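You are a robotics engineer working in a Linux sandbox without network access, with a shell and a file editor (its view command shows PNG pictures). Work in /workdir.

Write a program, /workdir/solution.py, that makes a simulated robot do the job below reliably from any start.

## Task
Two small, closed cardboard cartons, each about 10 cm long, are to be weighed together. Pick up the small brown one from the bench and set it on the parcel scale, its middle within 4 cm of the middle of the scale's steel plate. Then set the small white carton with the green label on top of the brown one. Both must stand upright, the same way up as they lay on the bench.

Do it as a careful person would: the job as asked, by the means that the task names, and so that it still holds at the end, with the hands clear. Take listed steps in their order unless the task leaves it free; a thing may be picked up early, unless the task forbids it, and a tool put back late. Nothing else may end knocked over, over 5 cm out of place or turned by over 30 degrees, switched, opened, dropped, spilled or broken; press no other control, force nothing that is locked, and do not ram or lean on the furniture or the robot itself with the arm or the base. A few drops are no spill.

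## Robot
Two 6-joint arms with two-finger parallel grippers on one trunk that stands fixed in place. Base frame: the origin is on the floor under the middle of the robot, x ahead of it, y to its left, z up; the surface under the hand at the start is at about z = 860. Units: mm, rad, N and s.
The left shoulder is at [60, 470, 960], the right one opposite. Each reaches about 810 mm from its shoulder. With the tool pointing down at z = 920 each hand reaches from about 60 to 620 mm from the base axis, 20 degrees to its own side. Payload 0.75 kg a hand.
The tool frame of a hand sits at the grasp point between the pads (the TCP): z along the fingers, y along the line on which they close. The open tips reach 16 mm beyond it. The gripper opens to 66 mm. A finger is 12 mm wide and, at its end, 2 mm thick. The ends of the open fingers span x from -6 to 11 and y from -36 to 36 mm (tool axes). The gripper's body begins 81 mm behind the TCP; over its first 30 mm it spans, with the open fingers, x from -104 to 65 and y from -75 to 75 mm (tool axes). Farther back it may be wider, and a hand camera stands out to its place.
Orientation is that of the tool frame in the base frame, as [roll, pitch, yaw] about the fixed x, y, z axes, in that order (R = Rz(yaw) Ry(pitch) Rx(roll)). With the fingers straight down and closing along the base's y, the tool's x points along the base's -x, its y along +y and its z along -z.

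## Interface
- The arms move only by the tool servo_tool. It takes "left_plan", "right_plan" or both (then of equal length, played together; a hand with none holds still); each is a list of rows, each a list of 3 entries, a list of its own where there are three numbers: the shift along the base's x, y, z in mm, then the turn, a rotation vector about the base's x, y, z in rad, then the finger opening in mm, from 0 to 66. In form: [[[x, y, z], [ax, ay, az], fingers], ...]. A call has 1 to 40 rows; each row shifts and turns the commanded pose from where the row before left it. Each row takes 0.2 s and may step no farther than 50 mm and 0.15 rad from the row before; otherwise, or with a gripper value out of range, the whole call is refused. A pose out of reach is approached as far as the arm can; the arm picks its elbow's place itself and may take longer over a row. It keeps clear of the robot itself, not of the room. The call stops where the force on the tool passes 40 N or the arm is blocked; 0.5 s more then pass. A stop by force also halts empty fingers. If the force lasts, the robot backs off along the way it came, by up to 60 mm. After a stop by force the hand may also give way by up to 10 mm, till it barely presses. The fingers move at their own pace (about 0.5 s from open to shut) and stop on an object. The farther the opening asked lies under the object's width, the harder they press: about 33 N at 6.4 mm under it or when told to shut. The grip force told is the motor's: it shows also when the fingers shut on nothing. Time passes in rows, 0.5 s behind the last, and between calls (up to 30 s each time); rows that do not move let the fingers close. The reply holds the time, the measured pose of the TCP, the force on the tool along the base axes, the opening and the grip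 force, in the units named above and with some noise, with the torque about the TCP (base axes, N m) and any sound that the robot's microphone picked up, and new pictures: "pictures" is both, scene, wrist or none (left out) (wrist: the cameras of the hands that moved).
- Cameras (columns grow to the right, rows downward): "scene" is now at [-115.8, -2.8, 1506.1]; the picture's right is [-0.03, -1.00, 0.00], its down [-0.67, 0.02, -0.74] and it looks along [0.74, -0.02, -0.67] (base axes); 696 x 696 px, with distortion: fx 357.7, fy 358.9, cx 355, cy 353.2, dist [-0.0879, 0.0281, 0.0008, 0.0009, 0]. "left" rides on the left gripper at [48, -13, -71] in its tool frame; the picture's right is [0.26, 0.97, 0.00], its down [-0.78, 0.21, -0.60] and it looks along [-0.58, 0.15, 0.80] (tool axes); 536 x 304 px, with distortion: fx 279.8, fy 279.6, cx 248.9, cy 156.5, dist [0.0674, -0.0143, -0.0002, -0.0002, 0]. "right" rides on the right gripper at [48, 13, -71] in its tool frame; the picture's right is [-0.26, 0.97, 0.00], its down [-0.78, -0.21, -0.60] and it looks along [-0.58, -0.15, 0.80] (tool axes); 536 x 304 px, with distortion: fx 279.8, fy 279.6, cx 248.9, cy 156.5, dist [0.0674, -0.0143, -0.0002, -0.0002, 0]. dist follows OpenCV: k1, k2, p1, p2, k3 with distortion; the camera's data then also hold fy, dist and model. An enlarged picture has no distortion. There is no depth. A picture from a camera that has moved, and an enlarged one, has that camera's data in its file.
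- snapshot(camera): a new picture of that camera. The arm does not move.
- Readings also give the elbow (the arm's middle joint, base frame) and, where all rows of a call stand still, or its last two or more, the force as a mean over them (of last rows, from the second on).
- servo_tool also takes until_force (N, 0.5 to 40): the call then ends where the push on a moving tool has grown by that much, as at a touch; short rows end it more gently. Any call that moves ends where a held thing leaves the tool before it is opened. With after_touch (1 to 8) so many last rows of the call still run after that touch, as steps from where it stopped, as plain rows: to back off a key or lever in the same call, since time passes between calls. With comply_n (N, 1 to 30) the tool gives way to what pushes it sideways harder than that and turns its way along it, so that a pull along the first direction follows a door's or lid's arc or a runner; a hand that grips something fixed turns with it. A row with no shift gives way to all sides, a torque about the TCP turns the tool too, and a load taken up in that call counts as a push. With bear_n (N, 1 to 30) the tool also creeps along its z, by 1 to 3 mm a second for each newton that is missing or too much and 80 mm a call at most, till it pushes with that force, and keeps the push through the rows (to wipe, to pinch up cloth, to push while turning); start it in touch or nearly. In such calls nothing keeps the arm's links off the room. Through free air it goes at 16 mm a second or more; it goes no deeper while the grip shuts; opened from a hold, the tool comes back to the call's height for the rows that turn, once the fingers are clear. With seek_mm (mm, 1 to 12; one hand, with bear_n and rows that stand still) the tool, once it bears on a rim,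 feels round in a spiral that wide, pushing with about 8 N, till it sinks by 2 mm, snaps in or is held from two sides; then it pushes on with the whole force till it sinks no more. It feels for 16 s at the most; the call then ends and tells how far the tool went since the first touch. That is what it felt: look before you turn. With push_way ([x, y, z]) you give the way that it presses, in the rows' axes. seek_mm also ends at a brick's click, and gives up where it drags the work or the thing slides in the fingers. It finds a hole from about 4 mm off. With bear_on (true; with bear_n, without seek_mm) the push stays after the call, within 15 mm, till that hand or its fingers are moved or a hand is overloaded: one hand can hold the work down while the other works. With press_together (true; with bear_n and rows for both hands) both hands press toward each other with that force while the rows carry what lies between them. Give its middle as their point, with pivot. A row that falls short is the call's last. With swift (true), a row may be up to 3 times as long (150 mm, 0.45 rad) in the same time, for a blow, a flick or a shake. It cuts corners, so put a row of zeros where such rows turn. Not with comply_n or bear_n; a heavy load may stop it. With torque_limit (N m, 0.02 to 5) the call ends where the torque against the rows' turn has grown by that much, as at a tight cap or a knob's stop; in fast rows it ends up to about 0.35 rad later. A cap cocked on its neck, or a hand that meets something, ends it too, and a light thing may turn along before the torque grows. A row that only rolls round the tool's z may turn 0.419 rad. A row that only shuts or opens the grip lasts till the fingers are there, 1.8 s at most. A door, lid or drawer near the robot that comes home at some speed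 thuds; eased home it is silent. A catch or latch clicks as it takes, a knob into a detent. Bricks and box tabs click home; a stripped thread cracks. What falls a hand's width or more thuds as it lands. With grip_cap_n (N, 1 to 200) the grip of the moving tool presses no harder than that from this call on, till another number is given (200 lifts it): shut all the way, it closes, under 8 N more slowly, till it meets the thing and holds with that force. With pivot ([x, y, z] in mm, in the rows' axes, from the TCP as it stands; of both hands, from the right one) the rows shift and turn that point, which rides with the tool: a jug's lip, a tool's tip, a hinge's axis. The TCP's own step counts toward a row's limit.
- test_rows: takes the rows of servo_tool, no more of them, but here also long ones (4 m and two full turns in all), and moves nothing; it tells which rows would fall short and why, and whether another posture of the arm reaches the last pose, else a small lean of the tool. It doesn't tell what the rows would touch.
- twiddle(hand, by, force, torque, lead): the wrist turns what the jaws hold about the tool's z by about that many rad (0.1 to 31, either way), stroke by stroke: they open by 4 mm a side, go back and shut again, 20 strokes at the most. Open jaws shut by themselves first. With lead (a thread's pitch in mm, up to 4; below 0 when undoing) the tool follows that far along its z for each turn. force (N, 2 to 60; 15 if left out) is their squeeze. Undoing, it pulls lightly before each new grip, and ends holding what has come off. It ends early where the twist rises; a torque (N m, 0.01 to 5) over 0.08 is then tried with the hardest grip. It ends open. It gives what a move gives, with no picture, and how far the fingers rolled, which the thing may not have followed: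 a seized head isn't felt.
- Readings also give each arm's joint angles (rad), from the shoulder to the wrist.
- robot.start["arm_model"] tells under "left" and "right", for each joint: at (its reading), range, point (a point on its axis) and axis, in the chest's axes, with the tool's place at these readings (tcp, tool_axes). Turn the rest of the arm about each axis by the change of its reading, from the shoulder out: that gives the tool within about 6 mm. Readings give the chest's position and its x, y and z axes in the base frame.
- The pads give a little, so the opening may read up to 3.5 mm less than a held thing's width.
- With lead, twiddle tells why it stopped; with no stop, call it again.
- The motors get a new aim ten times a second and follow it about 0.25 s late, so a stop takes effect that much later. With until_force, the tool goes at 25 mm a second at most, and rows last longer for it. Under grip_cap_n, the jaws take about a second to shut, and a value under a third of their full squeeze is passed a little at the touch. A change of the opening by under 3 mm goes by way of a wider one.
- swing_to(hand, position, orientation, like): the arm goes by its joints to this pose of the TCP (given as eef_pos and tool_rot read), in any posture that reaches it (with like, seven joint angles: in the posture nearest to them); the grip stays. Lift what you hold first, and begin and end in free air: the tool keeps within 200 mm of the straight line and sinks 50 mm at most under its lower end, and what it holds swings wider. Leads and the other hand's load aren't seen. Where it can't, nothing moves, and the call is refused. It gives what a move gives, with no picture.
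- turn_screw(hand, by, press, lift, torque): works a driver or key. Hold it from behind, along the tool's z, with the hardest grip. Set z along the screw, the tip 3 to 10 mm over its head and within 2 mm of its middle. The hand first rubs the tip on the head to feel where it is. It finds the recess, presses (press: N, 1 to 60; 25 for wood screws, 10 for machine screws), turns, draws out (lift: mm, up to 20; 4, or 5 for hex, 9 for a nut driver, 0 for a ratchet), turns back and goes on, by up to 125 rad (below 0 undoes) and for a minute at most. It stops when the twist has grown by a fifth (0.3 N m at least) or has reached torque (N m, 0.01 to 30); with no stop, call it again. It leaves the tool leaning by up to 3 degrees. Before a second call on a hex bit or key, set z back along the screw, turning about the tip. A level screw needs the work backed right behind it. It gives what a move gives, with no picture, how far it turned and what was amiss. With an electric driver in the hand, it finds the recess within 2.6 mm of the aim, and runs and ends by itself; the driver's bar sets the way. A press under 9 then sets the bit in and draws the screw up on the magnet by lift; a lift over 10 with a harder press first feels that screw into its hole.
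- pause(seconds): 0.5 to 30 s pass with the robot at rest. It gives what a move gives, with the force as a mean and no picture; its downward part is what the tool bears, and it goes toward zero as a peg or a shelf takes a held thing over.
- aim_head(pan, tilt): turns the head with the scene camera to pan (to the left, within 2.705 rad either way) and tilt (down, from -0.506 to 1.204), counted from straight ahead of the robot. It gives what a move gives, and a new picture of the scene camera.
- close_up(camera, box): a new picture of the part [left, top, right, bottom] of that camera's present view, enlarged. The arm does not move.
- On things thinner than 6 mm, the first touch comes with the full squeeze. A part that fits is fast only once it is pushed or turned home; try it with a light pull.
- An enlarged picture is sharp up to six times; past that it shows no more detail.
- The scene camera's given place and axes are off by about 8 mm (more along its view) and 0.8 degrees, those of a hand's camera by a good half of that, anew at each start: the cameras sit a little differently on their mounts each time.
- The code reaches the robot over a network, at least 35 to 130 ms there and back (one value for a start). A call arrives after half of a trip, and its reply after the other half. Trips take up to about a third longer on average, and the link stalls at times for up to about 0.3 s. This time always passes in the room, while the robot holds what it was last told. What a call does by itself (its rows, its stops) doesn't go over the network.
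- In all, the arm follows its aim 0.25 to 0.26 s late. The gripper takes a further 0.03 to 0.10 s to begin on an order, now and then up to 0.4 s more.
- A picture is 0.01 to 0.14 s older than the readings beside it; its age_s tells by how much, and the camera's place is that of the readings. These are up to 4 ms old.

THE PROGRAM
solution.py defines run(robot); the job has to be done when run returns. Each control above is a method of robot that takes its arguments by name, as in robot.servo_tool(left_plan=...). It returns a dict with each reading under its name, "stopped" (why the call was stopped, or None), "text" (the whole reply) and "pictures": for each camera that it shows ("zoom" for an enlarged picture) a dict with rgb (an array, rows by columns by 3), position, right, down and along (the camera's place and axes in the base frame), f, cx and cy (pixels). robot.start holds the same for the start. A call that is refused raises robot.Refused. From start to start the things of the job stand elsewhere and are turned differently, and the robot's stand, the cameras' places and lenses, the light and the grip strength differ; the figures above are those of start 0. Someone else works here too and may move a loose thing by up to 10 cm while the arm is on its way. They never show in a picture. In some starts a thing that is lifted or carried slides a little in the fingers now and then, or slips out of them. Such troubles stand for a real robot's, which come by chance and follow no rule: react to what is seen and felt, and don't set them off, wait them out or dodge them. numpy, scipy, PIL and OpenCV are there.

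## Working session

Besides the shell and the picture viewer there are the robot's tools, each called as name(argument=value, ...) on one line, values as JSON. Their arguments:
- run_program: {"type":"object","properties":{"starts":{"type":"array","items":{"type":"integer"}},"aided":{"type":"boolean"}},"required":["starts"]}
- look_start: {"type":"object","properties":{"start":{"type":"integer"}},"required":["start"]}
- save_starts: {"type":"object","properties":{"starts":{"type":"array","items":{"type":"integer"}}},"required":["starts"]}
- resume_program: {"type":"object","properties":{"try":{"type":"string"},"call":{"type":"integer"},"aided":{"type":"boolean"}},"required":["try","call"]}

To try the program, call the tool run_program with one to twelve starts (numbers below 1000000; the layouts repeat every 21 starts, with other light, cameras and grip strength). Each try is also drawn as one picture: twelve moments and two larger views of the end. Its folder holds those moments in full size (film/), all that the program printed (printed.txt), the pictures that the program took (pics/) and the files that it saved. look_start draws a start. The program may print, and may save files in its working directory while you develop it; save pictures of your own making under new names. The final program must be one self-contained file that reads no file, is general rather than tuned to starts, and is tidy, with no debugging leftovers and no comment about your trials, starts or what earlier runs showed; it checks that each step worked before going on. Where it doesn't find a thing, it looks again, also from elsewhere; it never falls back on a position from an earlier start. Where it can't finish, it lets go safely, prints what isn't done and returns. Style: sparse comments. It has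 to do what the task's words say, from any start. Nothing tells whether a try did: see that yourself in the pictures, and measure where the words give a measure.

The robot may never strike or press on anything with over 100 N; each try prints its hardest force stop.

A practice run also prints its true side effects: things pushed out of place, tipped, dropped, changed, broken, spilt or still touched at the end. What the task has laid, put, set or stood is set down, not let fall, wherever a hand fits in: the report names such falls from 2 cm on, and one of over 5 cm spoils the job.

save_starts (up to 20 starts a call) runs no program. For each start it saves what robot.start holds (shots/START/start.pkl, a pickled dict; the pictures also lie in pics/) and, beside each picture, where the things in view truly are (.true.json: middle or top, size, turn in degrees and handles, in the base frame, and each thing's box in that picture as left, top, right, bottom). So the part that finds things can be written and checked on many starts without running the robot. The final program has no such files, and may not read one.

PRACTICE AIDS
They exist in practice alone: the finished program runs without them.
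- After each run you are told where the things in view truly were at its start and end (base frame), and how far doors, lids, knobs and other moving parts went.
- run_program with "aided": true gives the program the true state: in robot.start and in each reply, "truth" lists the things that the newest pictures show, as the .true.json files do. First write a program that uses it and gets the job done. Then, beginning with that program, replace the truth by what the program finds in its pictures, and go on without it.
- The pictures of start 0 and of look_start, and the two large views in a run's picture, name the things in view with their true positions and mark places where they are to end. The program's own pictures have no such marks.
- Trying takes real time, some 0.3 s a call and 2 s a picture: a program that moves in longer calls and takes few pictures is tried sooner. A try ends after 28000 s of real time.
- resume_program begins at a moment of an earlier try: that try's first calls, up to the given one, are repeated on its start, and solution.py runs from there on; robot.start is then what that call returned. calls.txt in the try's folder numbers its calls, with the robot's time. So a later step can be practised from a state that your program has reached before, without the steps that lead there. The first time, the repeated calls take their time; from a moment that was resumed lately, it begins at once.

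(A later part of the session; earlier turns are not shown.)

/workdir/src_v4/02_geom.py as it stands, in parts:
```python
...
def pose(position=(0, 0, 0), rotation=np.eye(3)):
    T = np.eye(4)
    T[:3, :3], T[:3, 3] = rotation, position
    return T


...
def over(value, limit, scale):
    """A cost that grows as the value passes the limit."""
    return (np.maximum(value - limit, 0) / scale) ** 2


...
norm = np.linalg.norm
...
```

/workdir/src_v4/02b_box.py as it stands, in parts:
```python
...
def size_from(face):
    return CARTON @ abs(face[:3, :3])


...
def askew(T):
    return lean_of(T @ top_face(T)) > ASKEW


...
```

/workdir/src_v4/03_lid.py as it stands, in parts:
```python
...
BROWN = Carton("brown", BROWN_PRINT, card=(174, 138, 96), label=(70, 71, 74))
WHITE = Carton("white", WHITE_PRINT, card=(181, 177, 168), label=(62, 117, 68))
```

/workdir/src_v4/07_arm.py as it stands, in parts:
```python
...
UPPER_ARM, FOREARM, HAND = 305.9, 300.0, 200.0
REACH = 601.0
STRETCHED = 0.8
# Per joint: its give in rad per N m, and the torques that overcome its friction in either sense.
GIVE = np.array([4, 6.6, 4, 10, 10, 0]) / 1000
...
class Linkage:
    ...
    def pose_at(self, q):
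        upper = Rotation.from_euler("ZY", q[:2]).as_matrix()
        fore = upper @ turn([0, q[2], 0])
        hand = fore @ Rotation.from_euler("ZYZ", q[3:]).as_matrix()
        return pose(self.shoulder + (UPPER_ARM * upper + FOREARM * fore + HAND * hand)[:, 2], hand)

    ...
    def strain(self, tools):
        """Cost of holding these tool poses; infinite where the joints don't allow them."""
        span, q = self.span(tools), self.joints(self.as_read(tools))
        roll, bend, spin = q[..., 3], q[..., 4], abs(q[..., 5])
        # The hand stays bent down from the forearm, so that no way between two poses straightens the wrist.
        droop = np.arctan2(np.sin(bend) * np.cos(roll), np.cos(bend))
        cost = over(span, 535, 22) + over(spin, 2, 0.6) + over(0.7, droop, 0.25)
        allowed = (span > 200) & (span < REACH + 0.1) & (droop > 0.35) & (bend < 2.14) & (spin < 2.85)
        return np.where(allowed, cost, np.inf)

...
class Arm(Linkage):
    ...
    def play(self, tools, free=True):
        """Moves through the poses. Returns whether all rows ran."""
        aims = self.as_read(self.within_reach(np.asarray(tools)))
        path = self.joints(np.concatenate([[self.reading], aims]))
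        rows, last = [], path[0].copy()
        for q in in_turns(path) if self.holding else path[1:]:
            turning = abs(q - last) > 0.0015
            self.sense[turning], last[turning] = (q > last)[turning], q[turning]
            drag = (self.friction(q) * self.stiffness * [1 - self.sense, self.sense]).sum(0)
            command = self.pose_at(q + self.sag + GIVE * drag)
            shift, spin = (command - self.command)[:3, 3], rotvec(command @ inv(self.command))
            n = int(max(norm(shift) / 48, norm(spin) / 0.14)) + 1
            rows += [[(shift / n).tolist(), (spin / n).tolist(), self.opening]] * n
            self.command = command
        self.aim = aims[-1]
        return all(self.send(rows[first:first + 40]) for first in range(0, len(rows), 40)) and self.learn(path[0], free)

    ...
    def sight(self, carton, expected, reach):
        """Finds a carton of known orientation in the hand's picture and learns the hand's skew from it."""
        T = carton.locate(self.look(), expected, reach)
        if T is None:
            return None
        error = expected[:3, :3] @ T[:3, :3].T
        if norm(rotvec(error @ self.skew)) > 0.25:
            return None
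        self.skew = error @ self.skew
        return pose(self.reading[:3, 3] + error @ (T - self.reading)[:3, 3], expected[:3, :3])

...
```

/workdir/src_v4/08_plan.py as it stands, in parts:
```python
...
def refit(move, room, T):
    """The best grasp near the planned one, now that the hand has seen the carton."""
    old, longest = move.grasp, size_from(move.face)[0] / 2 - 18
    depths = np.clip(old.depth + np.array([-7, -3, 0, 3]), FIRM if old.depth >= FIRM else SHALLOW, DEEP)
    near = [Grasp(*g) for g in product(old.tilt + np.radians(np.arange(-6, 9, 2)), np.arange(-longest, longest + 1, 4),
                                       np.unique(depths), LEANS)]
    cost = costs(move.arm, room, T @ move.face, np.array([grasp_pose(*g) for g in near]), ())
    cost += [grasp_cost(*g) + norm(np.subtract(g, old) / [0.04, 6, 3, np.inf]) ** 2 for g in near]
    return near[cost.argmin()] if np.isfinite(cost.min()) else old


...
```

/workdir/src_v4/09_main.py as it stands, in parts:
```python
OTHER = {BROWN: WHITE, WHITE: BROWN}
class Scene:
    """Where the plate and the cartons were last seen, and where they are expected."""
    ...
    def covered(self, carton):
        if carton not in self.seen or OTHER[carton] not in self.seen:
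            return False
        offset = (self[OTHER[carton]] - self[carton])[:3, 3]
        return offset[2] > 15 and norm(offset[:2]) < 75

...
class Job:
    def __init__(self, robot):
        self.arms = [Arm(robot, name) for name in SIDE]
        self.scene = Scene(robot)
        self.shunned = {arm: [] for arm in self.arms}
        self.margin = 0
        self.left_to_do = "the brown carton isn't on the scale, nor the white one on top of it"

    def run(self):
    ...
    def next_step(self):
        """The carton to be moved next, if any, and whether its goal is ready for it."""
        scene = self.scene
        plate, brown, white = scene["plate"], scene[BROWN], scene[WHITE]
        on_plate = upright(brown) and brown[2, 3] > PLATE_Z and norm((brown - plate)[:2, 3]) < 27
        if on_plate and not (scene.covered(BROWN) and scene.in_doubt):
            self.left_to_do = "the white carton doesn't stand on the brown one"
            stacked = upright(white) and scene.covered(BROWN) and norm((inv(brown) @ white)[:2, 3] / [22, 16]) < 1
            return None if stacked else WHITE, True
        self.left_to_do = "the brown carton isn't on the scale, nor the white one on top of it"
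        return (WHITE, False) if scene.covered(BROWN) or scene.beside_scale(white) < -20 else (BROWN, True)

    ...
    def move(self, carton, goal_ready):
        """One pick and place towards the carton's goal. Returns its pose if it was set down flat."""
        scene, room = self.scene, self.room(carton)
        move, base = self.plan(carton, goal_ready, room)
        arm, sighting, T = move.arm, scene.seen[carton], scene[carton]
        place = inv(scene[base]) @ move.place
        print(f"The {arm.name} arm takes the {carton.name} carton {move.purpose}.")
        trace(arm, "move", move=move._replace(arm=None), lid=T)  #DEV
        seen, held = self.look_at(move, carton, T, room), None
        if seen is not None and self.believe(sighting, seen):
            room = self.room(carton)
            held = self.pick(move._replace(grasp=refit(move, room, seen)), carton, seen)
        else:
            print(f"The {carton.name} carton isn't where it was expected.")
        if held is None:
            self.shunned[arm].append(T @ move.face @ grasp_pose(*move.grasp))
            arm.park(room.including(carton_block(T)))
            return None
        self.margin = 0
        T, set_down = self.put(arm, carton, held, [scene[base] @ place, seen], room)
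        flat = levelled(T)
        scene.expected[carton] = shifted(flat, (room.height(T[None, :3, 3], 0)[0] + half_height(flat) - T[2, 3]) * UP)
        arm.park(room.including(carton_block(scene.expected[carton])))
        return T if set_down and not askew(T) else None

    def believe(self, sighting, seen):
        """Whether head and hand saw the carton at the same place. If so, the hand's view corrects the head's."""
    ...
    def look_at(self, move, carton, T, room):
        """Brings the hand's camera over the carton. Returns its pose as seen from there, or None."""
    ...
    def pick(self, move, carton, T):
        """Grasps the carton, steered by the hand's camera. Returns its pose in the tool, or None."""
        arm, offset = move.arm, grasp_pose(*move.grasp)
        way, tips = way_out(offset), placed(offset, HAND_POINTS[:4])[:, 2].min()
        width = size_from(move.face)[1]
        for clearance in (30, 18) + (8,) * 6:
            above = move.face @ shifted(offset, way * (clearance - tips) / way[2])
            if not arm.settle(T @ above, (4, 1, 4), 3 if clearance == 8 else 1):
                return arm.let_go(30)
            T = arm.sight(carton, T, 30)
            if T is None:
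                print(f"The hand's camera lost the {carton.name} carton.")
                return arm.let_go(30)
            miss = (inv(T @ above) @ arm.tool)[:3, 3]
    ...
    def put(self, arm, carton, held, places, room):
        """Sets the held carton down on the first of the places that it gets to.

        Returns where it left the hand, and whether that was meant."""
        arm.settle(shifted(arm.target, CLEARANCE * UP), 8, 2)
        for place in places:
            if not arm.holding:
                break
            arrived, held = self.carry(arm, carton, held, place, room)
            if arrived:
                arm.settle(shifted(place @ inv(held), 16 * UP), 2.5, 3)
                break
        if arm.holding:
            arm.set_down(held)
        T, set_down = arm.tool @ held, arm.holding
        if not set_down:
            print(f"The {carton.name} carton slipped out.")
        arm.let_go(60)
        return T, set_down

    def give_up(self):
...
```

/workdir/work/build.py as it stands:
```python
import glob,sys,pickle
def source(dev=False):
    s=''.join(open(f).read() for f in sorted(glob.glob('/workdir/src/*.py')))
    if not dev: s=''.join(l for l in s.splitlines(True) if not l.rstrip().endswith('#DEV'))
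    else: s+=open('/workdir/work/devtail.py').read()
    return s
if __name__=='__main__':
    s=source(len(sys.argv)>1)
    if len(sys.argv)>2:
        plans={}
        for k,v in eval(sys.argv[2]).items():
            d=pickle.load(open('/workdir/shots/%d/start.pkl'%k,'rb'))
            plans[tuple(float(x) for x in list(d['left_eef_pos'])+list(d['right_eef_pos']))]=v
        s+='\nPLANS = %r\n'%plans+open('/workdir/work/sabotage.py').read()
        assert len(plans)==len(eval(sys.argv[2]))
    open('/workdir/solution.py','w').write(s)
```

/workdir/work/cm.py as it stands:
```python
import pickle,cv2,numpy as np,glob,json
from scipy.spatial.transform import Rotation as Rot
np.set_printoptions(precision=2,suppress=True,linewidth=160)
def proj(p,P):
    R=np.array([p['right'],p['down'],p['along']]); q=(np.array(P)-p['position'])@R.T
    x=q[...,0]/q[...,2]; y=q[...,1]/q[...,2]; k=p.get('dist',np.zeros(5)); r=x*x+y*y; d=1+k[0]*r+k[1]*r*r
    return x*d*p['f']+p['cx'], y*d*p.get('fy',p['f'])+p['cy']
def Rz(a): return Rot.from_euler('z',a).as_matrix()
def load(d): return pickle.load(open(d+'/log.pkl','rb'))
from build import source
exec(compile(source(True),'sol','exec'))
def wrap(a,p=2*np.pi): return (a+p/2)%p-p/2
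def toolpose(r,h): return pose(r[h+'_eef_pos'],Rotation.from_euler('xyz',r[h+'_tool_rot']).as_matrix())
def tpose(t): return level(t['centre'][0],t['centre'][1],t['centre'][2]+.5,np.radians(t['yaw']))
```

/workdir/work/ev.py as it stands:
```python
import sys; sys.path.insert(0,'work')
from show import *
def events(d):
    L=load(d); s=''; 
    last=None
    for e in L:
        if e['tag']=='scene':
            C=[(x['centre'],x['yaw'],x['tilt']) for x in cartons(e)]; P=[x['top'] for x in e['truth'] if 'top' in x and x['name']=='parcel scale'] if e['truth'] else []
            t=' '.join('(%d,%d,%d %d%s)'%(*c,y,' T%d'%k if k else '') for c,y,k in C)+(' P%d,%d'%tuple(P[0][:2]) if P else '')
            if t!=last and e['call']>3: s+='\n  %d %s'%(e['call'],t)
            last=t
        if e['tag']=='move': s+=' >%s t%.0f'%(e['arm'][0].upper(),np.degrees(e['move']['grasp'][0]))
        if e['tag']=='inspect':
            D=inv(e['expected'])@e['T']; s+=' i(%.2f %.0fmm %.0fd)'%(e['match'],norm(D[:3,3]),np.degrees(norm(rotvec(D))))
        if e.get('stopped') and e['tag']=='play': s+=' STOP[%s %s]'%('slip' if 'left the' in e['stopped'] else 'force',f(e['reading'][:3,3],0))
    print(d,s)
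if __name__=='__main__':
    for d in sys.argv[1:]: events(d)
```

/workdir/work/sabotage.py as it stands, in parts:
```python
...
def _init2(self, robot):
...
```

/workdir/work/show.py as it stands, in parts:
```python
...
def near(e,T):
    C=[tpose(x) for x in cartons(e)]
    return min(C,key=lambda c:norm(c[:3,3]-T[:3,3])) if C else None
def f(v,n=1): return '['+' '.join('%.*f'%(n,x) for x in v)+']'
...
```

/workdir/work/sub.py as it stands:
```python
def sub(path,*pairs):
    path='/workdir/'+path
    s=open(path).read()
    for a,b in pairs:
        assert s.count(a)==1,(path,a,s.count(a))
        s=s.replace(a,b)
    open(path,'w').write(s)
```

```bash
cd /workdir && cat > work/g3.py <<'E'
import sys; sys.path.insert(0,'work')
from cm import *
from show import f,cartons,near
import glob
A=[]
for d in sorted(sum([glob.glob('runs/%s_start*'%r) for r in sys.argv[1:]],[])):
    L=load(d)
    P=[x['top'] for e in L if e.get('truth') for x in e['truth'] if 'top' in x and x['name']=='parcel scale']
    if not P: continue
    P=np.array(P[0]); out=''; m=None; rel=None
    for e in L:
        if e['tag']=='move': m=e; rel=None; held=None
        if e['tag']=='inspect': held=e['T']
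        if e['tag']=='grip' and m and held is not None and e['gap']>64 and rel is None:
            rel=pose(e['reading'][:3,3],e['skew']@e['reading'][:3,:3])@held
        if e['tag']=='scene' and m and rel is not None and 'goal' in m['move']['purpose']:
            pl=m['move']['place']; G=near(e,pl)
            if G is not None and abs(G[2,3]-pl[2,3])<5 and norm(G[:2,3]-pl[:2,3])<50:
                base=P if pl[2,3]<950 else prev
                out+=' | %s%s est%s put%s true%s tot%s'%('bw'[int(pl[2,3]>950)],m['arm'][0],f(pl[:2,3]-base[:2],0),f(rel[:2,3]-pl[:2,3],0),f(G[:3,3]-rel[:3,3],0),f(G[:2,3]-base[:2],0))
                A.append([pl[2,3]>950,*(pl[:2,3]-base[:2]),*(rel[:2,3]-pl[:2,3]),*(G[:2,3]-rel[:2,3]),*(G[:2,3]-base[:2])])
                if pl[2,3]<950: prev=G[:3,3]
            m=None
    print(d[5:],out)
A=np.array(A,float)
for k in(0,1): print(f(A[A[:,0]==k,1:].mean(0)),f(A[A[:,0]==k,1:].std(0)))
E
python work/g3.py 016 017 018
```

```text
016_start11  | br est[-0 -8] put[2 3] true[1 -0 4] tot[3 -5] | wr est[0 -4] put[1 2] true[2 1 3] tot[4 -1]
016_start13  | br est[5 3] put[-0 -3] true[-1 -0 4] tot[4 0] | wr est[4 -0] put[3 2] true[-1 -1 5] tot[5 1]
016_start14  | br est[-2 -5] put[3 4] true[1 0 -1] tot[2 -1] | wr est[-1 -2] put[0 -0] true[2 3 0] tot[1 0]
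016_start15  | br est[1 2] put[0 -3] true[3 3 -0] tot[5 1] | wr est[-1 1] put[1 -1] true[0 1 0] tot[1 1]
016_start16  | br est[27 -13] put[-9 11] true[-3 1 -3] tot[16 -1] | wl est[6 0] put[1 -4] true[10 5 11] tot[17 2] | wr est[1 -4] put[6 2] true[-0 -1 -5] tot[6 -3]
016_start18  | br est[4 -0] put[0 1] true[2 3 -1] tot[6 4] | wl est[0 1] put[0 1] true[2 -3 -0] tot[3 -1]
017_start1  | br est[11 -7] put[-1 6] true[7 -12 -5] tot[17 -13] | wr est[6 -4] put[-0 5] true[6 -7 -6] tot[12 -6]
017_start17  | br est[6 1] put[3 -1] true[1 6 2] tot[10 6] | wr est[4 -4] put[1 0] true[1 9 4] tot[6 5]
017_start19  | br est[9 -3] put[-2 2] true[4 -2 -5] tot[10 -3] | wr est[0 -1] put[1 -0] true[3 -2 -4] tot[4 -4]
017_start2  | br est[7 -5] put[3 1] true[0 8 1] tot[10 4] | wr est[4 -7] put[1 0] true[8 9 -21] tot[13 2]
017_start20  | br est[5 -6] put[5 1] true[1 4 5] tot[11 -1] | wr est[2 -4] put[0 3] true[3 4 4] tot[5 3]
017_start3  | br est[3 -6] put[3 -2] true[-6 7 -27] tot[0 -1] | wr est[6 -4] put[3 2] true[-3 5 -4] tot[6 4]
017_start5  | br est[11 3] put[2 3] true[1 1 -1] tot[13 7] | wr est[5 2] put[2 2] true[2 -0 -1] tot[9 4]
017_start6  | br est[7 -2] put[2 -1] true[0 2 1] tot[9 0] | wr est[5 -1] put[2 -0] true[0 4 2] tot[7 2]
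017_start9  | br est[4 -6] put[0 1] true[3 -1 -4] tot[7 -5] | wr est[1 -3] put[0 -1] true[-1 -1 -0] tot[1 -4]
018_start2  | br est[6 -6] put[1 0] true[-0 7 -2] tot[7 1] | wr est[1 -6] put[2 1] true[-1 5 -3] tot[3 0]
018_start22  | br est[12 -10] put[-1 5] true[6 -8 -3] tot[18 -13] | wr est[-3 -5] put[-0 6] true[5 -5 -3] tot[1 -4]
018_start24  | br est[25 -12] put[-6 6] true[-9 6 -2] tot[10 0] | wr est[9 -3] put[4 -2] true[-2 6 1] tot[12 1]
018_start26  | br est[10 9] put[2 -4] true[-3 0 -5] tot[10 6] | wr est[6 3] put[1 -2] true[-0 6 -3] tot[7 7]
018_start29  | bl est[1 -12] put[4 1] true[3 -0 -1] tot[7 -11] | wr est[-0 -2] put[2 -0] true[-1 0 -5] tot[0 -2]
018_start37  | br est[10 -13] put[3 15] true[-1 1 -4] tot[13 3] | wl est[5 -0] put[-3 3] true[3 -1 -5] tot[5 2]
018_start38  | br est[3 -5] put[4 1] true[-0 7 1] tot[7 3] | wr est[3 -5] put[4 1] true[-0 5 -3] tot[6 1]
[7.5 -4.6 0.9 2.1 0.4 1.6 8.9 -0.9] [7.0 5.6 3.2 4.3 3.5 4.8 4.6 5.6]
[2.8 -2.3 1.4 1.0 1.6 1.8 5.8 0.4] [3.0 2.6 1.7 2.3 3.0 4.2 4.3 3.2]
```

```bash
cd /workdir && cat work/sub.py && python - <<'E'
import sys; sys.path.insert(0,'work')
from sub import sub
sub('src/07_arm.py',
 ("REACH = 601.0\nSTRETCHED = 0.8\n","REACH = 596.0\nSTRAIGHTEST, STRETCHED = 0.27, 0.8\n"),
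 ("cost = over(span, 535, 22) + over(spin, 2, 0.6) + over(0.7, droop, 0.25)","cost = over(span, 535, 22) + over(spin, 2, 0.6) + over(0.7, droop, 0.25) + over(bend, 1.7, 0.12)"),
 ("(bend < 2.14)","(bend < 2.06)"),
 ("            command = self.pose_at(q + self.sag + GIVE * drag)\n","            lead = q + self.sag + GIVE * drag\n            command = self.pose_at(np.r_[lead[:2], max(lead[2], STRAIGHTEST), lead[3:]])\n"))
sub('src/08_plan.py',
 ('"""The best grasp near the planned one, now that the hand has seen the carton."""','"""The best grasp near the planned one, now that the hand has seen the carton; None if it is out of reach."""'),
 ("if np.isfinite(cost.min()) else old","if np.isfinite(cost.min()) else None"))
sub('src/09_main.py',
 ("""        seen, held = self.look_at(move, carton, T, room), None
        if seen is not None and self.believe(sighting, seen):
            room = self.room(carton)
            held = self.pick(move._replace(grasp=refit(move, room, seen)), carton, seen)
        else:
            print(f"The {carton.name} carton isn't where it was expected.")
        if held is None:
""","""        seen, grasp, held = self.look_at(move, carton, T, room), None, None
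        if seen is not None and self.believe(sighting, seen):
            room = self.room(carton)
            grasp = refit(move, room, seen)
        if grasp is None:
            print(f"The {carton.name} carton isn't where it was expected.")
        else:
            held = self.pick(move._replace(grasp=grasp), carton, seen)
        if held is None:
"""),
 ("        width = size_from(move.face)[1]\n","        width, first = size_from(move.face)[1], T\n"),
 ("""            if T is None:
                print(f"The hand's camera lost the {carton.name} carton.")
""","""            if T is None or norm((T - first)[:2, 3]) > 25:
                print(f"The {carton.name} carton is no longer where the hand's camera saw it.")
"""),
 ("norm((brown - plate)[:2, 3]) < 27","norm((brown - plate)[:2, 3]) < 26"))
E
python work/build.py dev && cat work/cm.py | head -20 && time python work/t5.py 2>&1 | cut -c1-220 | head -80
```

```text
def sub(path,*pairs):
    path='/workdir/'+path
    s=open(path).read()
    for a,b in pairs:
        assert s.count(a)==1,(path,a,s.count(a))
        s=s.replace(a,b)
    open(path,'w').write(s)
import pickle,cv2,numpy as np,glob,json
from scipy.spatial.transform import Rotation as Rot
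np.set_printoptions(precision=2,suppress=True,linewidth=160)
def proj(p,P):
    R=np.array([p['right'],p['down'],p['along']]); q=(np.array(P)-p['position'])@R.T
    x=q[...,0]/q[...,2]; y=q[...,1]/q[...,2]; k=p.get('dist',np.zeros(5)); r=x*x+y*y; d=1+k[0]*r+k[1]*r*r
    return x*d*p['f']+p['cx'], y*d*p.get('fy',p['f'])+p['cy']
def Rz(a): return Rot.from_euler('z',a).as_matrix()
def load(d): return pickle.load(open(d+'/log.pkl','rb'))
from build import source
exec(compile(source(True),'sol','exec'))
def wrap(a,p=2*np.pi): return (a+p/2)%p-p/2
def toolpose(r,h): return pose(r[h+'_eef_pos'],Rotation.from_euler('xyz',r[h+'_tool_rot']).as_matrix())
def tpose(t): return level(t['centre'][0],t['centre'][1],t['centre'][2]+.5,np.radians(t['yaw']))
0 | bLa c7.9 t0 s0 d18 l0.0 (290,90,-90) 3s | bRi c1.2 t25 s0 d18 l0.0 (396,-200,-179) 4s | wLa c6.8 t10 s0 d18 l0.0 (290,90,75) 4s | wRi c1.0 t25 s0 d18 l0.0 (396,-200,0) 3s
1 | bLa c6.4 t5 s0 d18 l0.0 (380,60,29) 6s | bRi c2.7 t35 s0 d18 l0.0 (630,-175,32) 5s | wLa c19.2 t55 s0 d18 l0.0 (380,-30,0) 4s | wRi c2.7 t40 s0 d18 l0.0 (630,-175,31) 5s
2 | bLa c8.6 t20 s0 d18 l0.0 (290,120,-105) 3s | bRi c1.8 t30 s0 d18 l0.0 (543,-92,-135) 3s | wLa c22.6 t55 s-10 d18 l0.0 (320,120,44) 2s | wRi c2.7 t35 s0 d18 l0.0 (543,-92,45) 3s
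3 | bRi c3.8 t40 s0 d18 l0.0 (540,-150,90) 5s | wLa c15.0 t45 s0 d18 l0.0 (350,90,-150) 3s | wRi c2.9 t40 s0 d18 l0.0 (540,-150,-89) 4s
4 | bLa c5.1 t0 s0 d18 l0.0 (290,60,90) 3s | bRi c0.8 t15 s0 d18 l0.0 (440,-188,-62) 3s | wLa c4.5 t0 s0 d18 l0.0 (320,60,90) 4s | wRi c0.8 t20 s0 d18 l0.0 (440,-188,-62) 4s
5 | bLa c13.6 t10 s0 d11 l0.0 (290,90,90) 3s | bRi c2.1 t20 s0 d18 l0.0 (400,-140,-47) 3s | wLa c7.7 t20 s0 d18 l0.0 (290,90,-90) 3s | wRi c1.9 t20 s0 d18 l0.0 (400,-140,133) 4s
6 | bLa c7.1 t0 s0 d18 l0.0 (290,120,75) 3s | bRi c1.7 t30 s0 d18 l0.0 (524,-117,9) 3s | wLa c21.9 t40 s0 d18 l0.0 (320,150,-120) 3s | wRi c3.3 t40 s0 d18 l0.0 (524,-117,-170) 3s
7 | bLa c4.6 t0 s0 d18 l0.0 (320,30,-150) 4s | bRi c0.7 t15 s0 d18 l0.0 (457,-196,113) 4s | wLa c5.0 t10 s0 d18 l0.0 (320,60,90) 3s | wRi c0.8 t20 s0 d18 l0.0 (457,-196,113) 4s
8 | bLi c6.9 t50 s0 d18 l0.0 (466,-94,-60) 3s | wLa c24.2 t-30 s0 d4 l0.1 (530,150,-90) 2s | wLi c6.9 t50 s0 d18 l0.0 (466,-94,-60) 2s
9 | bLa c7.1 t0 s0 d18 l0.0 (290,60,-90) 3s | bRi c2.7 t35 s0 d18 l0.0 (561,-76,-140) 3s | wLa c8.8 t30 s0 d18 l0.0 (320,150,-120) 3s | wRi c3.3 t40 s0 d18 l0.0 (561,-76,-140) 3s
10 | bLa c7.5 t0 s0 d18 l0.0 (290,90,-90) 3s | bRi c1.2 t25 s0 d18 l0.0 (485,-161,-170) 2s | wLa c6.2 t10 s0 d18 l0.0 (320,120,-120) 3s | wRi c1.9 t35 s0 d18 l0.0 (485,-161,-170) 4s
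11 | bLa c7.9 t5 s0 d18 l0.0 (350,30,-180) 5s | bRi c4.2 t45 s0 d18 l0.0 (601,-73,-148) 5s | wLa c9.7 t30 s0 d18 l0.0 (350,0,-180) 5s | wRi c4.5 t45 s0 d18 l0.0 (601,-73,-148) 4s
12 | bLa c6.0 t0 s0 d18 l0.0 (290,60,-75) 3s | bRi c1.1 t-20 s0 d18 l0.0 (416,-171,-82) 3s | wLa c6.6 t15 s0 d18 l0.0 (320,90,75) 3s | wRi c1.2 t25 s0 d18 l0.0 (416,-171,97) 3s
13 | bLa c5.5 t0 s0 d18 l0.0 (290,60,90) 3s | bRi c1.2 t20 s0 d18 l0.0 (480,-67,46) 3s | wLa c6.6 t25 s0 d18 l0.0 (290,60,-90) 3s | wRi c1.1 t25 s0 d18 l0.0 (480,-67,-133) 4s
14 | bRi c1.9 t30 s0 d18 l0.0 (498,-131,-88) 3s | wLa c6.6 t20 s0 d18 l0.0 (320,120,-105) 3s | wRi c2.0 t35 s0 d18 l0.0 (498,-131,-88) 3s
15 | bLa c5.5 t0 s0 d18 l0.0 (320,90,-105) 3s | bRi c1.6 t30 s0 d18 l0.0 (552,-127,-158) 4s | wLa c6.3 t20 s0 d18 l0.0 (320,90,75) 4s | wRi c1.5 t30 s0 d18 l0.0 (552,-127,21) 4s
16 | bLi c4.4 t45 s0 d18 l0.0 (397,-113,-64) 3s | wLa c8.3 t0 s0 d18 l0.0 (410,180,75) 3s | wLi c4.7 t45 s0 d18 l0.0 (397,-113,115) 4s
17 | bLa c6.2 t0 s0 d18 l0.0 (320,60,-105) 4s | bRi c0.9 t20 s0 d18 l0.0 (504,-169,160) 4s | wLa c9.2 t35 s0 d18 l0.0 (350,60,44) 5s | wRi c1.0 t25 s0 d18 l0.0 (504,-169,-19) 5s
18 | bLa c6.3 t0 s0 d18 l0.0 (290,60,-90) 3s | bRi c1.9 t30 s0 d18 l0.0 (487,-38,-145) 3s | wLi c9.1 t45 s0 d18 l0.0 (487,-38,124) 3s
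19 | bLa c5.3 t0 s0 d18 l0.0 (350,60,59) 4s | bRi c1.5 t25 s0 d18 l0.0 (552,-124,34) 3s | wLa c5.5 t15 s0 d18 l0.0 (350,60,75) 4s | wRi c1.4 t30 s0 d18 l0.0 (552,-124,34) 4s
20 | bRi c5.1 t45 s0 d18 l0.0 (493,-134,-26) 3s | wLa c6.7 t20 s0 d18 l0.0 (320,120,-105) 4s | wRi c2.1 t35 s0 d18 l0.0 (493,-134,154) 3s
real	2m32.502s
user	4m29.438s
sys	0m13.614s
```

```bash
cd /workdir && python - <<'E'
import sys; sys.path.insert(0,'work')
from sub import sub
sub('src/09_main.py',
 ("        self.margin = 0\n        self.left_to_do","        self.margin = 0\n        self.dropped = dict.fromkeys(OTHER, False)\n        self.left_to_do"),
 ("        if on_plate and not (scene.covered(BROWN) and scene.in_doubt):","        if on_plate and not self.dropped[BROWN] and not (scene.covered(BROWN) and scene.in_doubt):"),
 ("            return None if stacked else WHITE, True","            return None if stacked and not self.dropped[WHITE] else WHITE, True"),
 ("        T, set_down = self.put(arm, carton, held, [scene[base] @ place, seen], room)\n","        T, self.dropped[carton] = self.put(arm, carton, held, [scene[base] @ place, seen], room)\n"),
 ("        return T if set_down and not askew(T) else None","        return None if self.dropped[carton] or askew(T) else T"),
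 ("Returns where it left the hand, and whether that was meant.","Returns where it left the hand, and whether it slipped out."),
 ("""        T, set_down = arm.tool @ held, arm.holding
        if not set_down:
""","""        T, slipped = arm.tool @ held, not arm.holding
        if slipped:
"""),
 ("        return T, set_down\n","        return T, slipped\n"))
E
cat work/sabotage.py; cat work/build.py; sed -n 60,80p work/devtail.py
```

```text
_put, _init = Job.put, Job.__init__


def _init2(self, robot):
    _init(self, robot)
    key = min(PLANS, key=lambda k: norm(np.subtract(k, robot.start["left_eef_pos"] + robot.start["right_eef_pos"]
                                                    if isinstance(robot.start["left_eef_pos"], list) else
                                                    np.r_[robot.start["left_eef_pos"], robot.start["right_eef_pos"]])))
    self.specs = list(PLANS[key])
    print("SABOTAGE", self.specs)


def _put2(self, arm, carton, held, places, room):
    spec = self.specs.pop(0) if self.specs else None
    if spec is None:
        return _put(self, arm, carton, held, places, room)
    if spec == "quit":
        raise Failure("quit")
    print("sabotage", spec)
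    arm.settle(shifted(arm.target, CLEARANCE * UP), 8, 2)
    before = levelled(arm.tool @ held)
    face = top_face(before)
    if spec[0] == "edge":
        P = self.scene["plate"]
        sides = [P @ level(0, 0, 0, k * np.pi / 2) @ pose((PLATE[k % 2] / 2 + spec[1], 0, 0)) for k in range(4)]
        S = min(sides, key=lambda S: norm(S[:2, 3] - [330, 100]))
        options = [S @ level(0, dy, 30, spec[2] + k * np.pi) for k in (0, 1) for dy in (-40, 0, 40)]
    elif spec[0] == "at":
        options = [shifted(before, np.array(spec[1]) - before[:3, 3])]
    else:
        options = []
        for yaw in YAWS:
            T = level(340, 110, 0, yaw) @ pose(rotation=turn(spec[1])) @ inv(face)
            options.append(shifted(T, (BENCH_Z + half_height(T) + spec[2] - T[2, 3]) * UP))
    place = min(options, key=lambda T: arm.strain((T @ inv(held))[None])[0] + room.crowding(placed((T @ inv(held))[None], HAND_POINTS))[0])
    arrived, held = self.carry(arm, carton, held, place, room)
    if spec[0] == "r" and spec[2] == 0:
        arm.settle(shifted(place @ inv(held), 16 * UP), 4, 2)
        arm.set_down(held)
    else:
        arm.settle(place @ inv(held), 4, 2)
    arm.let_go(60)
    return level(*place[:3, 3], yaw_of(place @ face)) @ inv(face), False


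Job.put, Job.__init__ = _put2, _init2
import glob,sys,pickle
def source(dev=False):
    s=''.join(open(f).read() for f in sorted(glob.glob('/workdir/src/*.py')))
    if not dev: s=''.join(l for l in s.splitlines(True) if not l.rstrip().endswith('#DEV'))
    else: s+=open('/workdir/work/devtail.py').read()
    return s
if __name__=='__main__':
    s=source(len(sys.argv)>1)
    if len(sys.argv)>2:
        plans={}
        for k,v in eval(sys.argv[2]).items():
            d=pickle.load(open('/workdir/shots/%d/start.pkl'%k,'rb'))
            plans[tuple(float(x) for x in list(d['left_eef_pos'])+list(d['right_eef_pos']))]=v
        s+='\nPLANS = %r\n'%plans+open('/workdir/work/sabotage.py').read()
        assert len(plans)==len(eval(sys.argv[2]))
    open('/workdir/solution.py','w').write(s)
                done[id(e["pic"])] = (p, e["pic"])
            e["pic"] = done[id(e["pic"])][0]
        if "move" in e:
            e["move"] = dict(e["move"]._asdict(), grasp=tuple(e["move"].grasp))
        if "note" in e:
            e["note"] = str(e["note"])
    pickle.dump(LOG, open("log.pkl", "wb"))
```

```bash
cd /workdir && sed -i 's/@ inv(face), False$/@ inv(face), True/' work/sabotage.py && python work/build.py dev "{4:[None,None,None,('at',(440,-105,975))],7:[('r',[1.15,0,0],0),('r',[1.0,0,0],0)],13:[None,None,None,('at',(505,-105,1015))],12:[None,('at',(416,-171,975)),None,None,('at',(416,-171,1010))]}" && python -c "import solution"
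```

```text
(no output)
```

run_program(starts=[4,7,12,13], aided=true)

```text
start 4: the program ran to its end; ended at 297 s after 217 calls; force stops 0; side effects: none; picture: runs/019_start4/film.png
truly, at the start (base frame, mm): spares carton middle [312.0, 224.0, 882.0], turned 140.0 degrees; parcel scale top [440.0, -188.0, 916.0], turned 88.0 degrees; spares carton middle [434.0, 115.0, 882.0], turned 115.0 degrees; parcel scale middle [472.0, -189.0, 888.0], turned 88.0 degrees; front carton flap middle [714.0, 300.0, 1038.0], turned to 112.0 degrees (shut 0.0, open 112.0); label drawer middle [379.0, -40.0, 723.0], slid to 0.0 (shut 0.0, open 360.0); tape measure middle [295.0, -400.0, 893.0], turned -90.0 degrees; tare key middle [611.0, -104.0, 900.0], slid to -0.0 (shut 0.0, open 2.0)
truly, at the end (base frame, mm): spares carton middle [452.0, -190.0, 938.0], turned -62.0 degrees; parcel scale top [440.0, -188.0, 916.0], turned 88.0 degrees; spares carton middle [459.0, -191.0, 983.0], turned 118.0 degrees; tape measure middle [295.0, -400.0, 893.0], turned -90.0 degrees; tape drawer middle [379.0, -520.0, 723.0], slid to 0.0 (shut 0.0, open 360.0); packing slip middle [580.0, -460.0, 860.0]; marker pen middle [540.0, -730.0, 869.0], turned -75.0 degrees; parcel scale middle [472.0, -189.0, 888.0], turned 88.0 degrees
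truly, parts that move: front carton flap turns from 0 (shut) to 112 (open) degrees: 112 at the start, 112 to 112 on the way, 112 at the end; label drawer slides from 0 (shut) to 360 (open) mm: 0 at the start, 0 to 0 on the way, 0 at the end; tare key slides from 0 (shut) to 2 (open) mm: -0 at the start, -0 to -0 on the way, -0 at the end; tape drawer slides from 0 (shut) to 360 (open) mm: 0 at the start, 0 to 0 on the way, 0 at the end; right carton flap turns from 0 (shut) to 112 (open) degrees: 112 at the start, 112 to 112 on the way, 112 at the end
SABOTAGE [None, None, None, ('at', (440, -105, 975))]
The left arm takes the brown carton to a free spot.
The right arm takes the brown carton to its goal.
The left arm takes the white carton to a free spot.
The right arm takes the white carton to its goal.
sabotage ('at', (440, -105, 975))
The right arm takes the white carton to its goal.
Done: the white carton stands on the brown one, on the scale.
cpu 70 calls 217

start 7: the program ran to its end; ended at 626 s after 417 calls; force stops 0; side effects: none; picture: runs/019_start7/film.png
truly, at the start (base frame, mm): spares carton middle [347.0, 74.0, 882.0], turned 161.0 degrees; parcel scale top [457.0, -196.0, 916.0], turned 83.0 degrees; spares carton middle [529.0, 177.0, 882.0], turned 153.0 degrees; parcel scale middle [489.0, -200.0, 888.0], turned 83.0 degrees; label drawer middle [379.0, -90.0, 723.0], slid to 0.0 (shut 0.0, open 360.0); tape measure middle [368.0, -450.0, 893.0], turned -90.0 degrees; tare key middle [635.0, -126.0, 900.0], slid to -0.0 (shut 0.0, open 2.0)
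truly, at the end (base frame, mm): spares carton middle [463.0, -200.0, 938.0], turned 113.0 degrees; parcel scale top [457.0, -196.0, 916.0], turned 83.0 degrees; spares carton middle [468.0, -206.0, 983.0], turned 113.0 degrees; tape measure middle [368.0, -450.0, 893.0], turned -90.0 degrees; tape drawer middle [379.0, -570.0, 723.0], slid to 0.0 (shut 0.0, open 360.0); packing slip middle [580.0, -510.0, 860.0]
truly, parts that move: label drawer slides from 0 (shut) to 360 (open) mm: 0 at the start, 0 to 0 on the way, 0 at the end; tare key slides from 0 (shut) to 2 (open) mm: -0 at the start, -0 to -0 on the way, -0 at the end; tape drawer slides from 0 (shut) to 360 (open) mm: 0 at the start, 0 to 0 on the way, 0 at the end; front carton flap turns from 0 (shut) to 112 (open) degrees: 112 at the start, 112 to 112 on the way, 112 at the end; right carton flap turns from 0 (shut) to 112 (open) degrees: 112 at the start, 112 to 112 on the way, 112 at the end; left carton flap turns from 0 (shut) to 112 (open) degrees: 112 at the start, 112 to 112 on the way, 112 at the end; back carton flap turns from 0 (shut) to 112 (open) degrees: 112 at the start, 112 to 112 on the way, 112 at the end
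SABOTAGE [('r', [1.15, 0, 0], 0), ('r', [1.0, 0, 0], 0)]
The left arm takes the brown carton to a free spot.
sabotage ('r', [1.15, 0, 0], 0)
The left arm takes the brown carton to roll it over.
sabotage ('r', [1.0, 0, 0], 0)
The left arm takes the brown carton to roll it over.
The left arm takes the brown carton to roll it over.
The left arm takes the brown carton to a free spot.
The right arm takes the brown carton to its goal.
The left arm takes the white carton to a free spot.
The right arm takes the white carton to its goal.
Done: the white carton stands on the brown one, on the scale.
cpu 217 calls 417

start 12: the program ran to its end; ended at 206 s after 139 calls; force stops 0; side effects: none; picture: runs/019_start12/film.png
truly, at the start (base frame, mm): spares carton middle [296.0, 57.0, 882.0], turned -27.0 degrees; parcel scale top [416.0, -171.0, 916.0], turned 83.0 degrees; spares carton middle [545.0, 189.0, 882.0], turned 124.0 degrees; parcel scale middle [448.0, -175.0, 888.0], turned 83.0 degrees; tape measure middle [306.0, -400.0, 893.0], turned -90.0 degrees; tare key middle [594.0, -102.0, 900.0], slid to -0.0 (shut 0.0, open 2.0); label drawer middle [429.0, -40.0, 723.0], slid to 0.0 (shut 0.0, open 360.0)
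truly, at the end (base frame, mm): spares carton middle [422.0, -172.0, 938.0], turned -66.0 degrees; parcel scale top [416.0, -171.0, 916.0], turned 83.0 degrees; spares carton middle [427.0, -173.0, 983.0], turned -65.0 degrees; tape measure middle [306.0, -400.0, 893.0], turned -90.0 degrees; tape drawer middle [429.0, -520.0, 723.0], slid to 0.0 (shut 0.0, open 360.0); parcel scale middle [448.0, -175.0, 888.0], turned 83.0 degrees
truly, parts that move: tare key slides from 0 (shut) to 2 (open) mm: -0 at the start, -0 to -0 on the way, -0 at the end; label drawer slides from 0 (shut) to 360 (open) mm: 0 at the start, 0 to 0 on the way, 0 at the end; tape drawer slides from 0 (shut) to 360 (open) mm: 0 at the start, 0 to 0 on the way, 0 at the end; front carton flap turns from 0 (shut) to 112 (open) degrees: 112 at the start, 112 to 112 on the way, 112 at the end; right carton flap turns from 0 (shut) to 112 (open) degrees: 112 at the start, 112 to 112 on the way, 112 at the end; left carton flap turns from 0 (shut) to 112 (open) degrees: 112 at the start, 112 to 112 on the way, 112 at the end
SABOTAGE [None, ('at', (416, -171, 975)), None, None, ('at', (416, -171, 1010))]
The right arm takes the brown carton to its goal.
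The left arm takes the white carton to a free spot.
sabotage ('at', (416, -171, 975))
The right arm takes the white carton to its goal.
Done: the white carton stands on the brown one, on the scale.
cpu 46 calls 139

start 13: the program ran to its end; ended at 313 s after 223 calls; force stops 0; side effects: none; picture: runs/019_start13/film.png
truly, at the start (base frame, mm): spares carton middle [399.0, 224.0, 882.0], turned 111.0 degrees; parcel scale top [480.0, -67.0, 916.0], turned 77.0 degrees; spares carton middle [600.0, 223.0, 882.0], turned -41.0 degrees; parcel scale middle [512.0, -74.0, 888.0], turned 77.0 degrees; label drawer middle [379.0, -40.0, 723.0], slid to 0.0 (shut 0.0, open 360.0); tape measure middle [400.0, -349.0, 893.0], turned -90.0 degrees; tare key middle [664.0, -16.0, 900.0], slid to -0.0 (shut 0.0, open 2.0); front carton flap middle [714.0, 300.0, 1038.0], turned to 112.0 degrees (shut 0.0, open 112.0)
truly, at the end (base frame, mm): spares carton middle [486.0, -66.0, 938.0], turned 33.0 degrees; spares carton middle [491.0, -63.0, 983.0], turned -145.0 degrees; tape measure middle [400.0, -349.0, 893.0], turned -90.0 degrees; tape drawer middle [379.0, -520.0, 723.0], slid to 0.0 (shut 0.0, open 360.0); packing slip middle [580.0, -460.0, 860.0]; marker pen middle [540.0, -730.0, 869.0], turned -75.0 degrees
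truly, parts that move: label drawer slides from 0 (shut) to 360 (open) mm: 0 at the start, 0 to 0 on the way, 0 at the end; tare key slides from 0 (shut) to 2 (open) mm: -0 at the start, -0 to -0 on the way, -0 at the end; front carton flap turns from 0 (shut) to 112 (open) degrees: 112 at the start, 112 to 112 on the way, 112 at the end; tape drawer slides from 0 (shut) to 360 (open) mm: 0 at the start, 0 to 0 on the way, 0 at the end; right carton flap turns from 0 (shut) to 112 (open) degrees: 112 at the start, 112 to 112 on the way, 112 at the end; left carton flap turns from 0 (shut) to 112 (open) degrees: 112 at the start, 112 to 112 on the way, 112 at the end; back carton flap turns from 0 (shut) to 112 (open) degrees: 112 at the start, 112 to 112 on the way, 112 at the end
SABOTAGE [None, None, None, ('at', (505, -105, 1015))]
The left arm takes the brown carton to a free spot.
The brown carton isn't where it was expected.
The left arm takes the brown carton to a free spot.
The right arm takes the brown carton to its goal.
The left arm takes the white carton to a free spot.
The right arm takes the white carton to its goal.
sabotage ('at', (505, -105, 1015))
The right arm stopped in row 11 (right hand): the held thing left the tool; the commanded pose is now the measured one
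The right arm takes the white carton to its goal.
Done: the white carton stands on the brown one, on the scale.
cpu 74 calls 223
```

```bash
cd /workdir && python work/ev.py runs/019_start{4,7,12,13} | sed 's/ i([^)]*)//g' | cut -c1-200; python work/show.py runs/019_start7 found,outline,move | cut -c1-150; for s in 4 12 13; do python work/show.py runs/019_start$s found | grep covered; done
```

```text
runs/019_start4  >L t0
  46 (310,59,882 76) (434,115,882 115) P440,-188 >R t20
  94 (452,-190,938 -62) (434,115,882 115) P440,-188 >L t0
  132 (452,-190,938 -62) (322,55,882 89) P440,-188 >R t20
  166 (452,-190,938 -62) (439,-95,963 94 T34) P440,-188 >R t50
  213 (452,-190,938 -62) (459,-191,983 118) P440,-188
runs/019_start7  >L t0
  51 (354,113,890 136 T90) (529,177,882 153) P457,-196 >L t0
  130 (349,125,882 124 T180) (531,178,882 152) P457,-196 >L t-10
  196 (376,146,890 148 T90) (531,178,882 152) P457,-196 >L t0
  236 (373,164,882 137) (531,178,882 152) P457,-196 >L t0
  280 (321,32,882 -150) (531,178,882 152) P457,-196 >R t15
  327 (463,-200,938 113) (531,178,882 152) P457,-196 >L t10
  369 (463,-200,938 113) (325,57,882 89) P457,-196 >R t20
  413 (463,-200,938 113) (468,-206,983 113) P457,-196
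runs/019_start12  >R t-5
  48 (421,-173,938 -66) (545,189,882 124) >L t10
  85 (421,-173,938 -66) (338,-46,938 124) >R t0
  135 (422,-172,938 -66) (427,-173,983 -65) P416,-171
runs/019_start13  >L t0
  13 (464,190,882 112) (600,223,882 -41) P480,-67 >L t0
  55 (292,59,882 90) (600,223,882 -41) P480,-67 >R t25
  98 (485,-66,938 33) (600,223,882 -41) >L t30
  142 (485,-66,938 33) (319,113,882 -121) >R t35 STOP[slip [376 77 1008]]
  173 (485,-66,938 33) (340,98,882 -120) >R t35
  219 (486,-66,938 33) (491,-63,983 -145)
7 found brown m1.00 [341 92 883] up[0.01 0.00 1.00] err[-6 18 0] raw[-16 16 13] 0.7
9 found white m1.00 [522 194 882] up[0.02 -0.01 1.00] err[-7 17 0] raw[-25 12 17] 0.8
9 move left c4.5 t0 s0 d18 l0.0 from[333 78 883] to[290 60 882] 90
77 outline brown m0.81 [346 113 891] up[-0.01 1.00 -0.06] err[-8 -0 1] raw[-8 -0 1] -0.1
78 found brown m1.00 [347 113 890] up[-0.01 1.00 -0.06] err[-7 -0 -0] raw[-8 -0 1] -0.1
79 found white m1.00 [524 178 882] up[0.02 -0.00 1.00] err[-5 1 0] raw[-17 -3 11] 0.6
79 move left c1.7 t0 s0 d18 l0.0 from[347 113 890] to[350 120 896] 120
156 outline brown m0.77 [335 120 894] up[-0.00 0.04 1.00] err[-14 -5 12] raw[-14 -5 12] 1.6
157 found brown m1.00 [344 122 882] up[-0.00 -0.04 -1.00] err[-5 -3 0] raw[-14 -5 12] 1.6
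158 found white m1.00 [526 177 882] up[0.02 0.00 1.00] err[-5 -1 0] raw[-17 -4 11] 0.7
158 move left c10.7 t-10 s0 d18 l0.0 from[344 122 882] to[350 120 897] 150
198 found brown m1.00 [374 145 890] up[0.01 -1.00 0.04] err[-2 -1 -0] raw[2 0 -6] -1.7
199 found white m1.00 [528 177 882] up[0.02 -0.00 1.00] err[-3 -1 0] raw[-15 -4 11] 0.6
199 move left c1.7 t0 s0 d18 l0.0 from[374 145 890] to[350 150 896] 135
238 found brown m1.00 [370 162 882] up[-0.00 0.03 1.00] err[-3 -2 0] raw[-9 -4 7] -0.1
239 found white m1.00 [528 177 882] up[0.01 0.00 1.00] err[-3 -1 0] raw[-14 -4 10] 0.7
239 move left c4.8 t0 s0 d18 l0.0 from[370 162 882] to[320 30 882] -150
282 found brown m1.00 [321 29 882] up[0.01 0.02 1.00] err[-0 -3 0] raw[-5 -3 7] 0.1
283 found white m1.00 [529 177 882] up[0.01 0.00 1.00] err[-2 -1 0] raw[-12 -4 10] 0.6
283 move right c0.7 t15 s0 d18 l0.0 from[321 29 882] to[461 -200 938] 113
329 found brown m1.00 [469 -205 938] up[-0.02 0.02 1.00] err[6 -5 0] raw[-3 -1 9] -0.4
330 found white m1.00 [529 178 882] up[0.01 -0.00 1.00] err[-2 -0 0] raw[-12 -3 9] 0.6
330 move left c5.0 t10 s0 d18 l0.0 from[526 177 882] to[320 60 882] 90
371 found white m1.00 [324 56 882] up[-0.02 -0.03 1.00] err[-1 -1 0] raw[-5 -1 6] -0.5
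372 found brown m1.00 [466 -203 938] up[-0.01 0.02 1.00] err[3 -3 0] raw[-4 -1 7] -0.6
372 move right c0.8 t20 s0 d18 l0.0 from[324 56 882] to[466 -204 984] 112
415 found white m1.00 [473 -209 984] up[0.00 -0.01 1.00] err[5 -3 0] raw[-9 2 12] 0.6
417 found brown covered m0.97 [466 -202 938] up[0.00 0.00 1.00] err[3 -2 0] raw[3 -2 0] 0.1
217 found brown covered m0.72 [454 -192 938] up[0.00 0.00 1.00] err[2 -2 0] raw[2 -2 0] -0.3
139 found brown covered m0.97 [420 -169 938] up[0.00 0.00 1.00] err[-2 3 -0] raw[-2 3 -0] 1.3
223 found brown covered m0.97 [490 -66 938] up[0.00 0.00 1.00] err[4 -0 0] raw[4 -0 0] 0.1
```

```bash
cd /workdir && cat >> work/sabotage.py <<'E'

_find, _move = Scene.find, Job.move
BLIND = []


def _find2(self, carton, maybe):
    return False if carton.name in BLIND else _find(self, carton, maybe)


def _move2(self, carton, ready):
    if carton.name in BLIND:
        BLIND.remove(carton.name)
    return _move(self, carton, ready)


def _init3(self, robot):
    _init2(self, robot)
    BLIND[:] = [s for s in self.specs if s in ("brown", "white")]
    self.specs = [s for s in self.specs if s not in ("brown", "white")]


Scene.find, Job.move, Job.__init__ = _find2, _move2, _init3
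E
python work/build.py dev "{10:['white'],14:['brown',('at',(498,-131,975)),None,None,('at',(500,-131,1012))],1:['white',None,None,'quit']}" && python -c "import solution"
```

```text
(no output)
```

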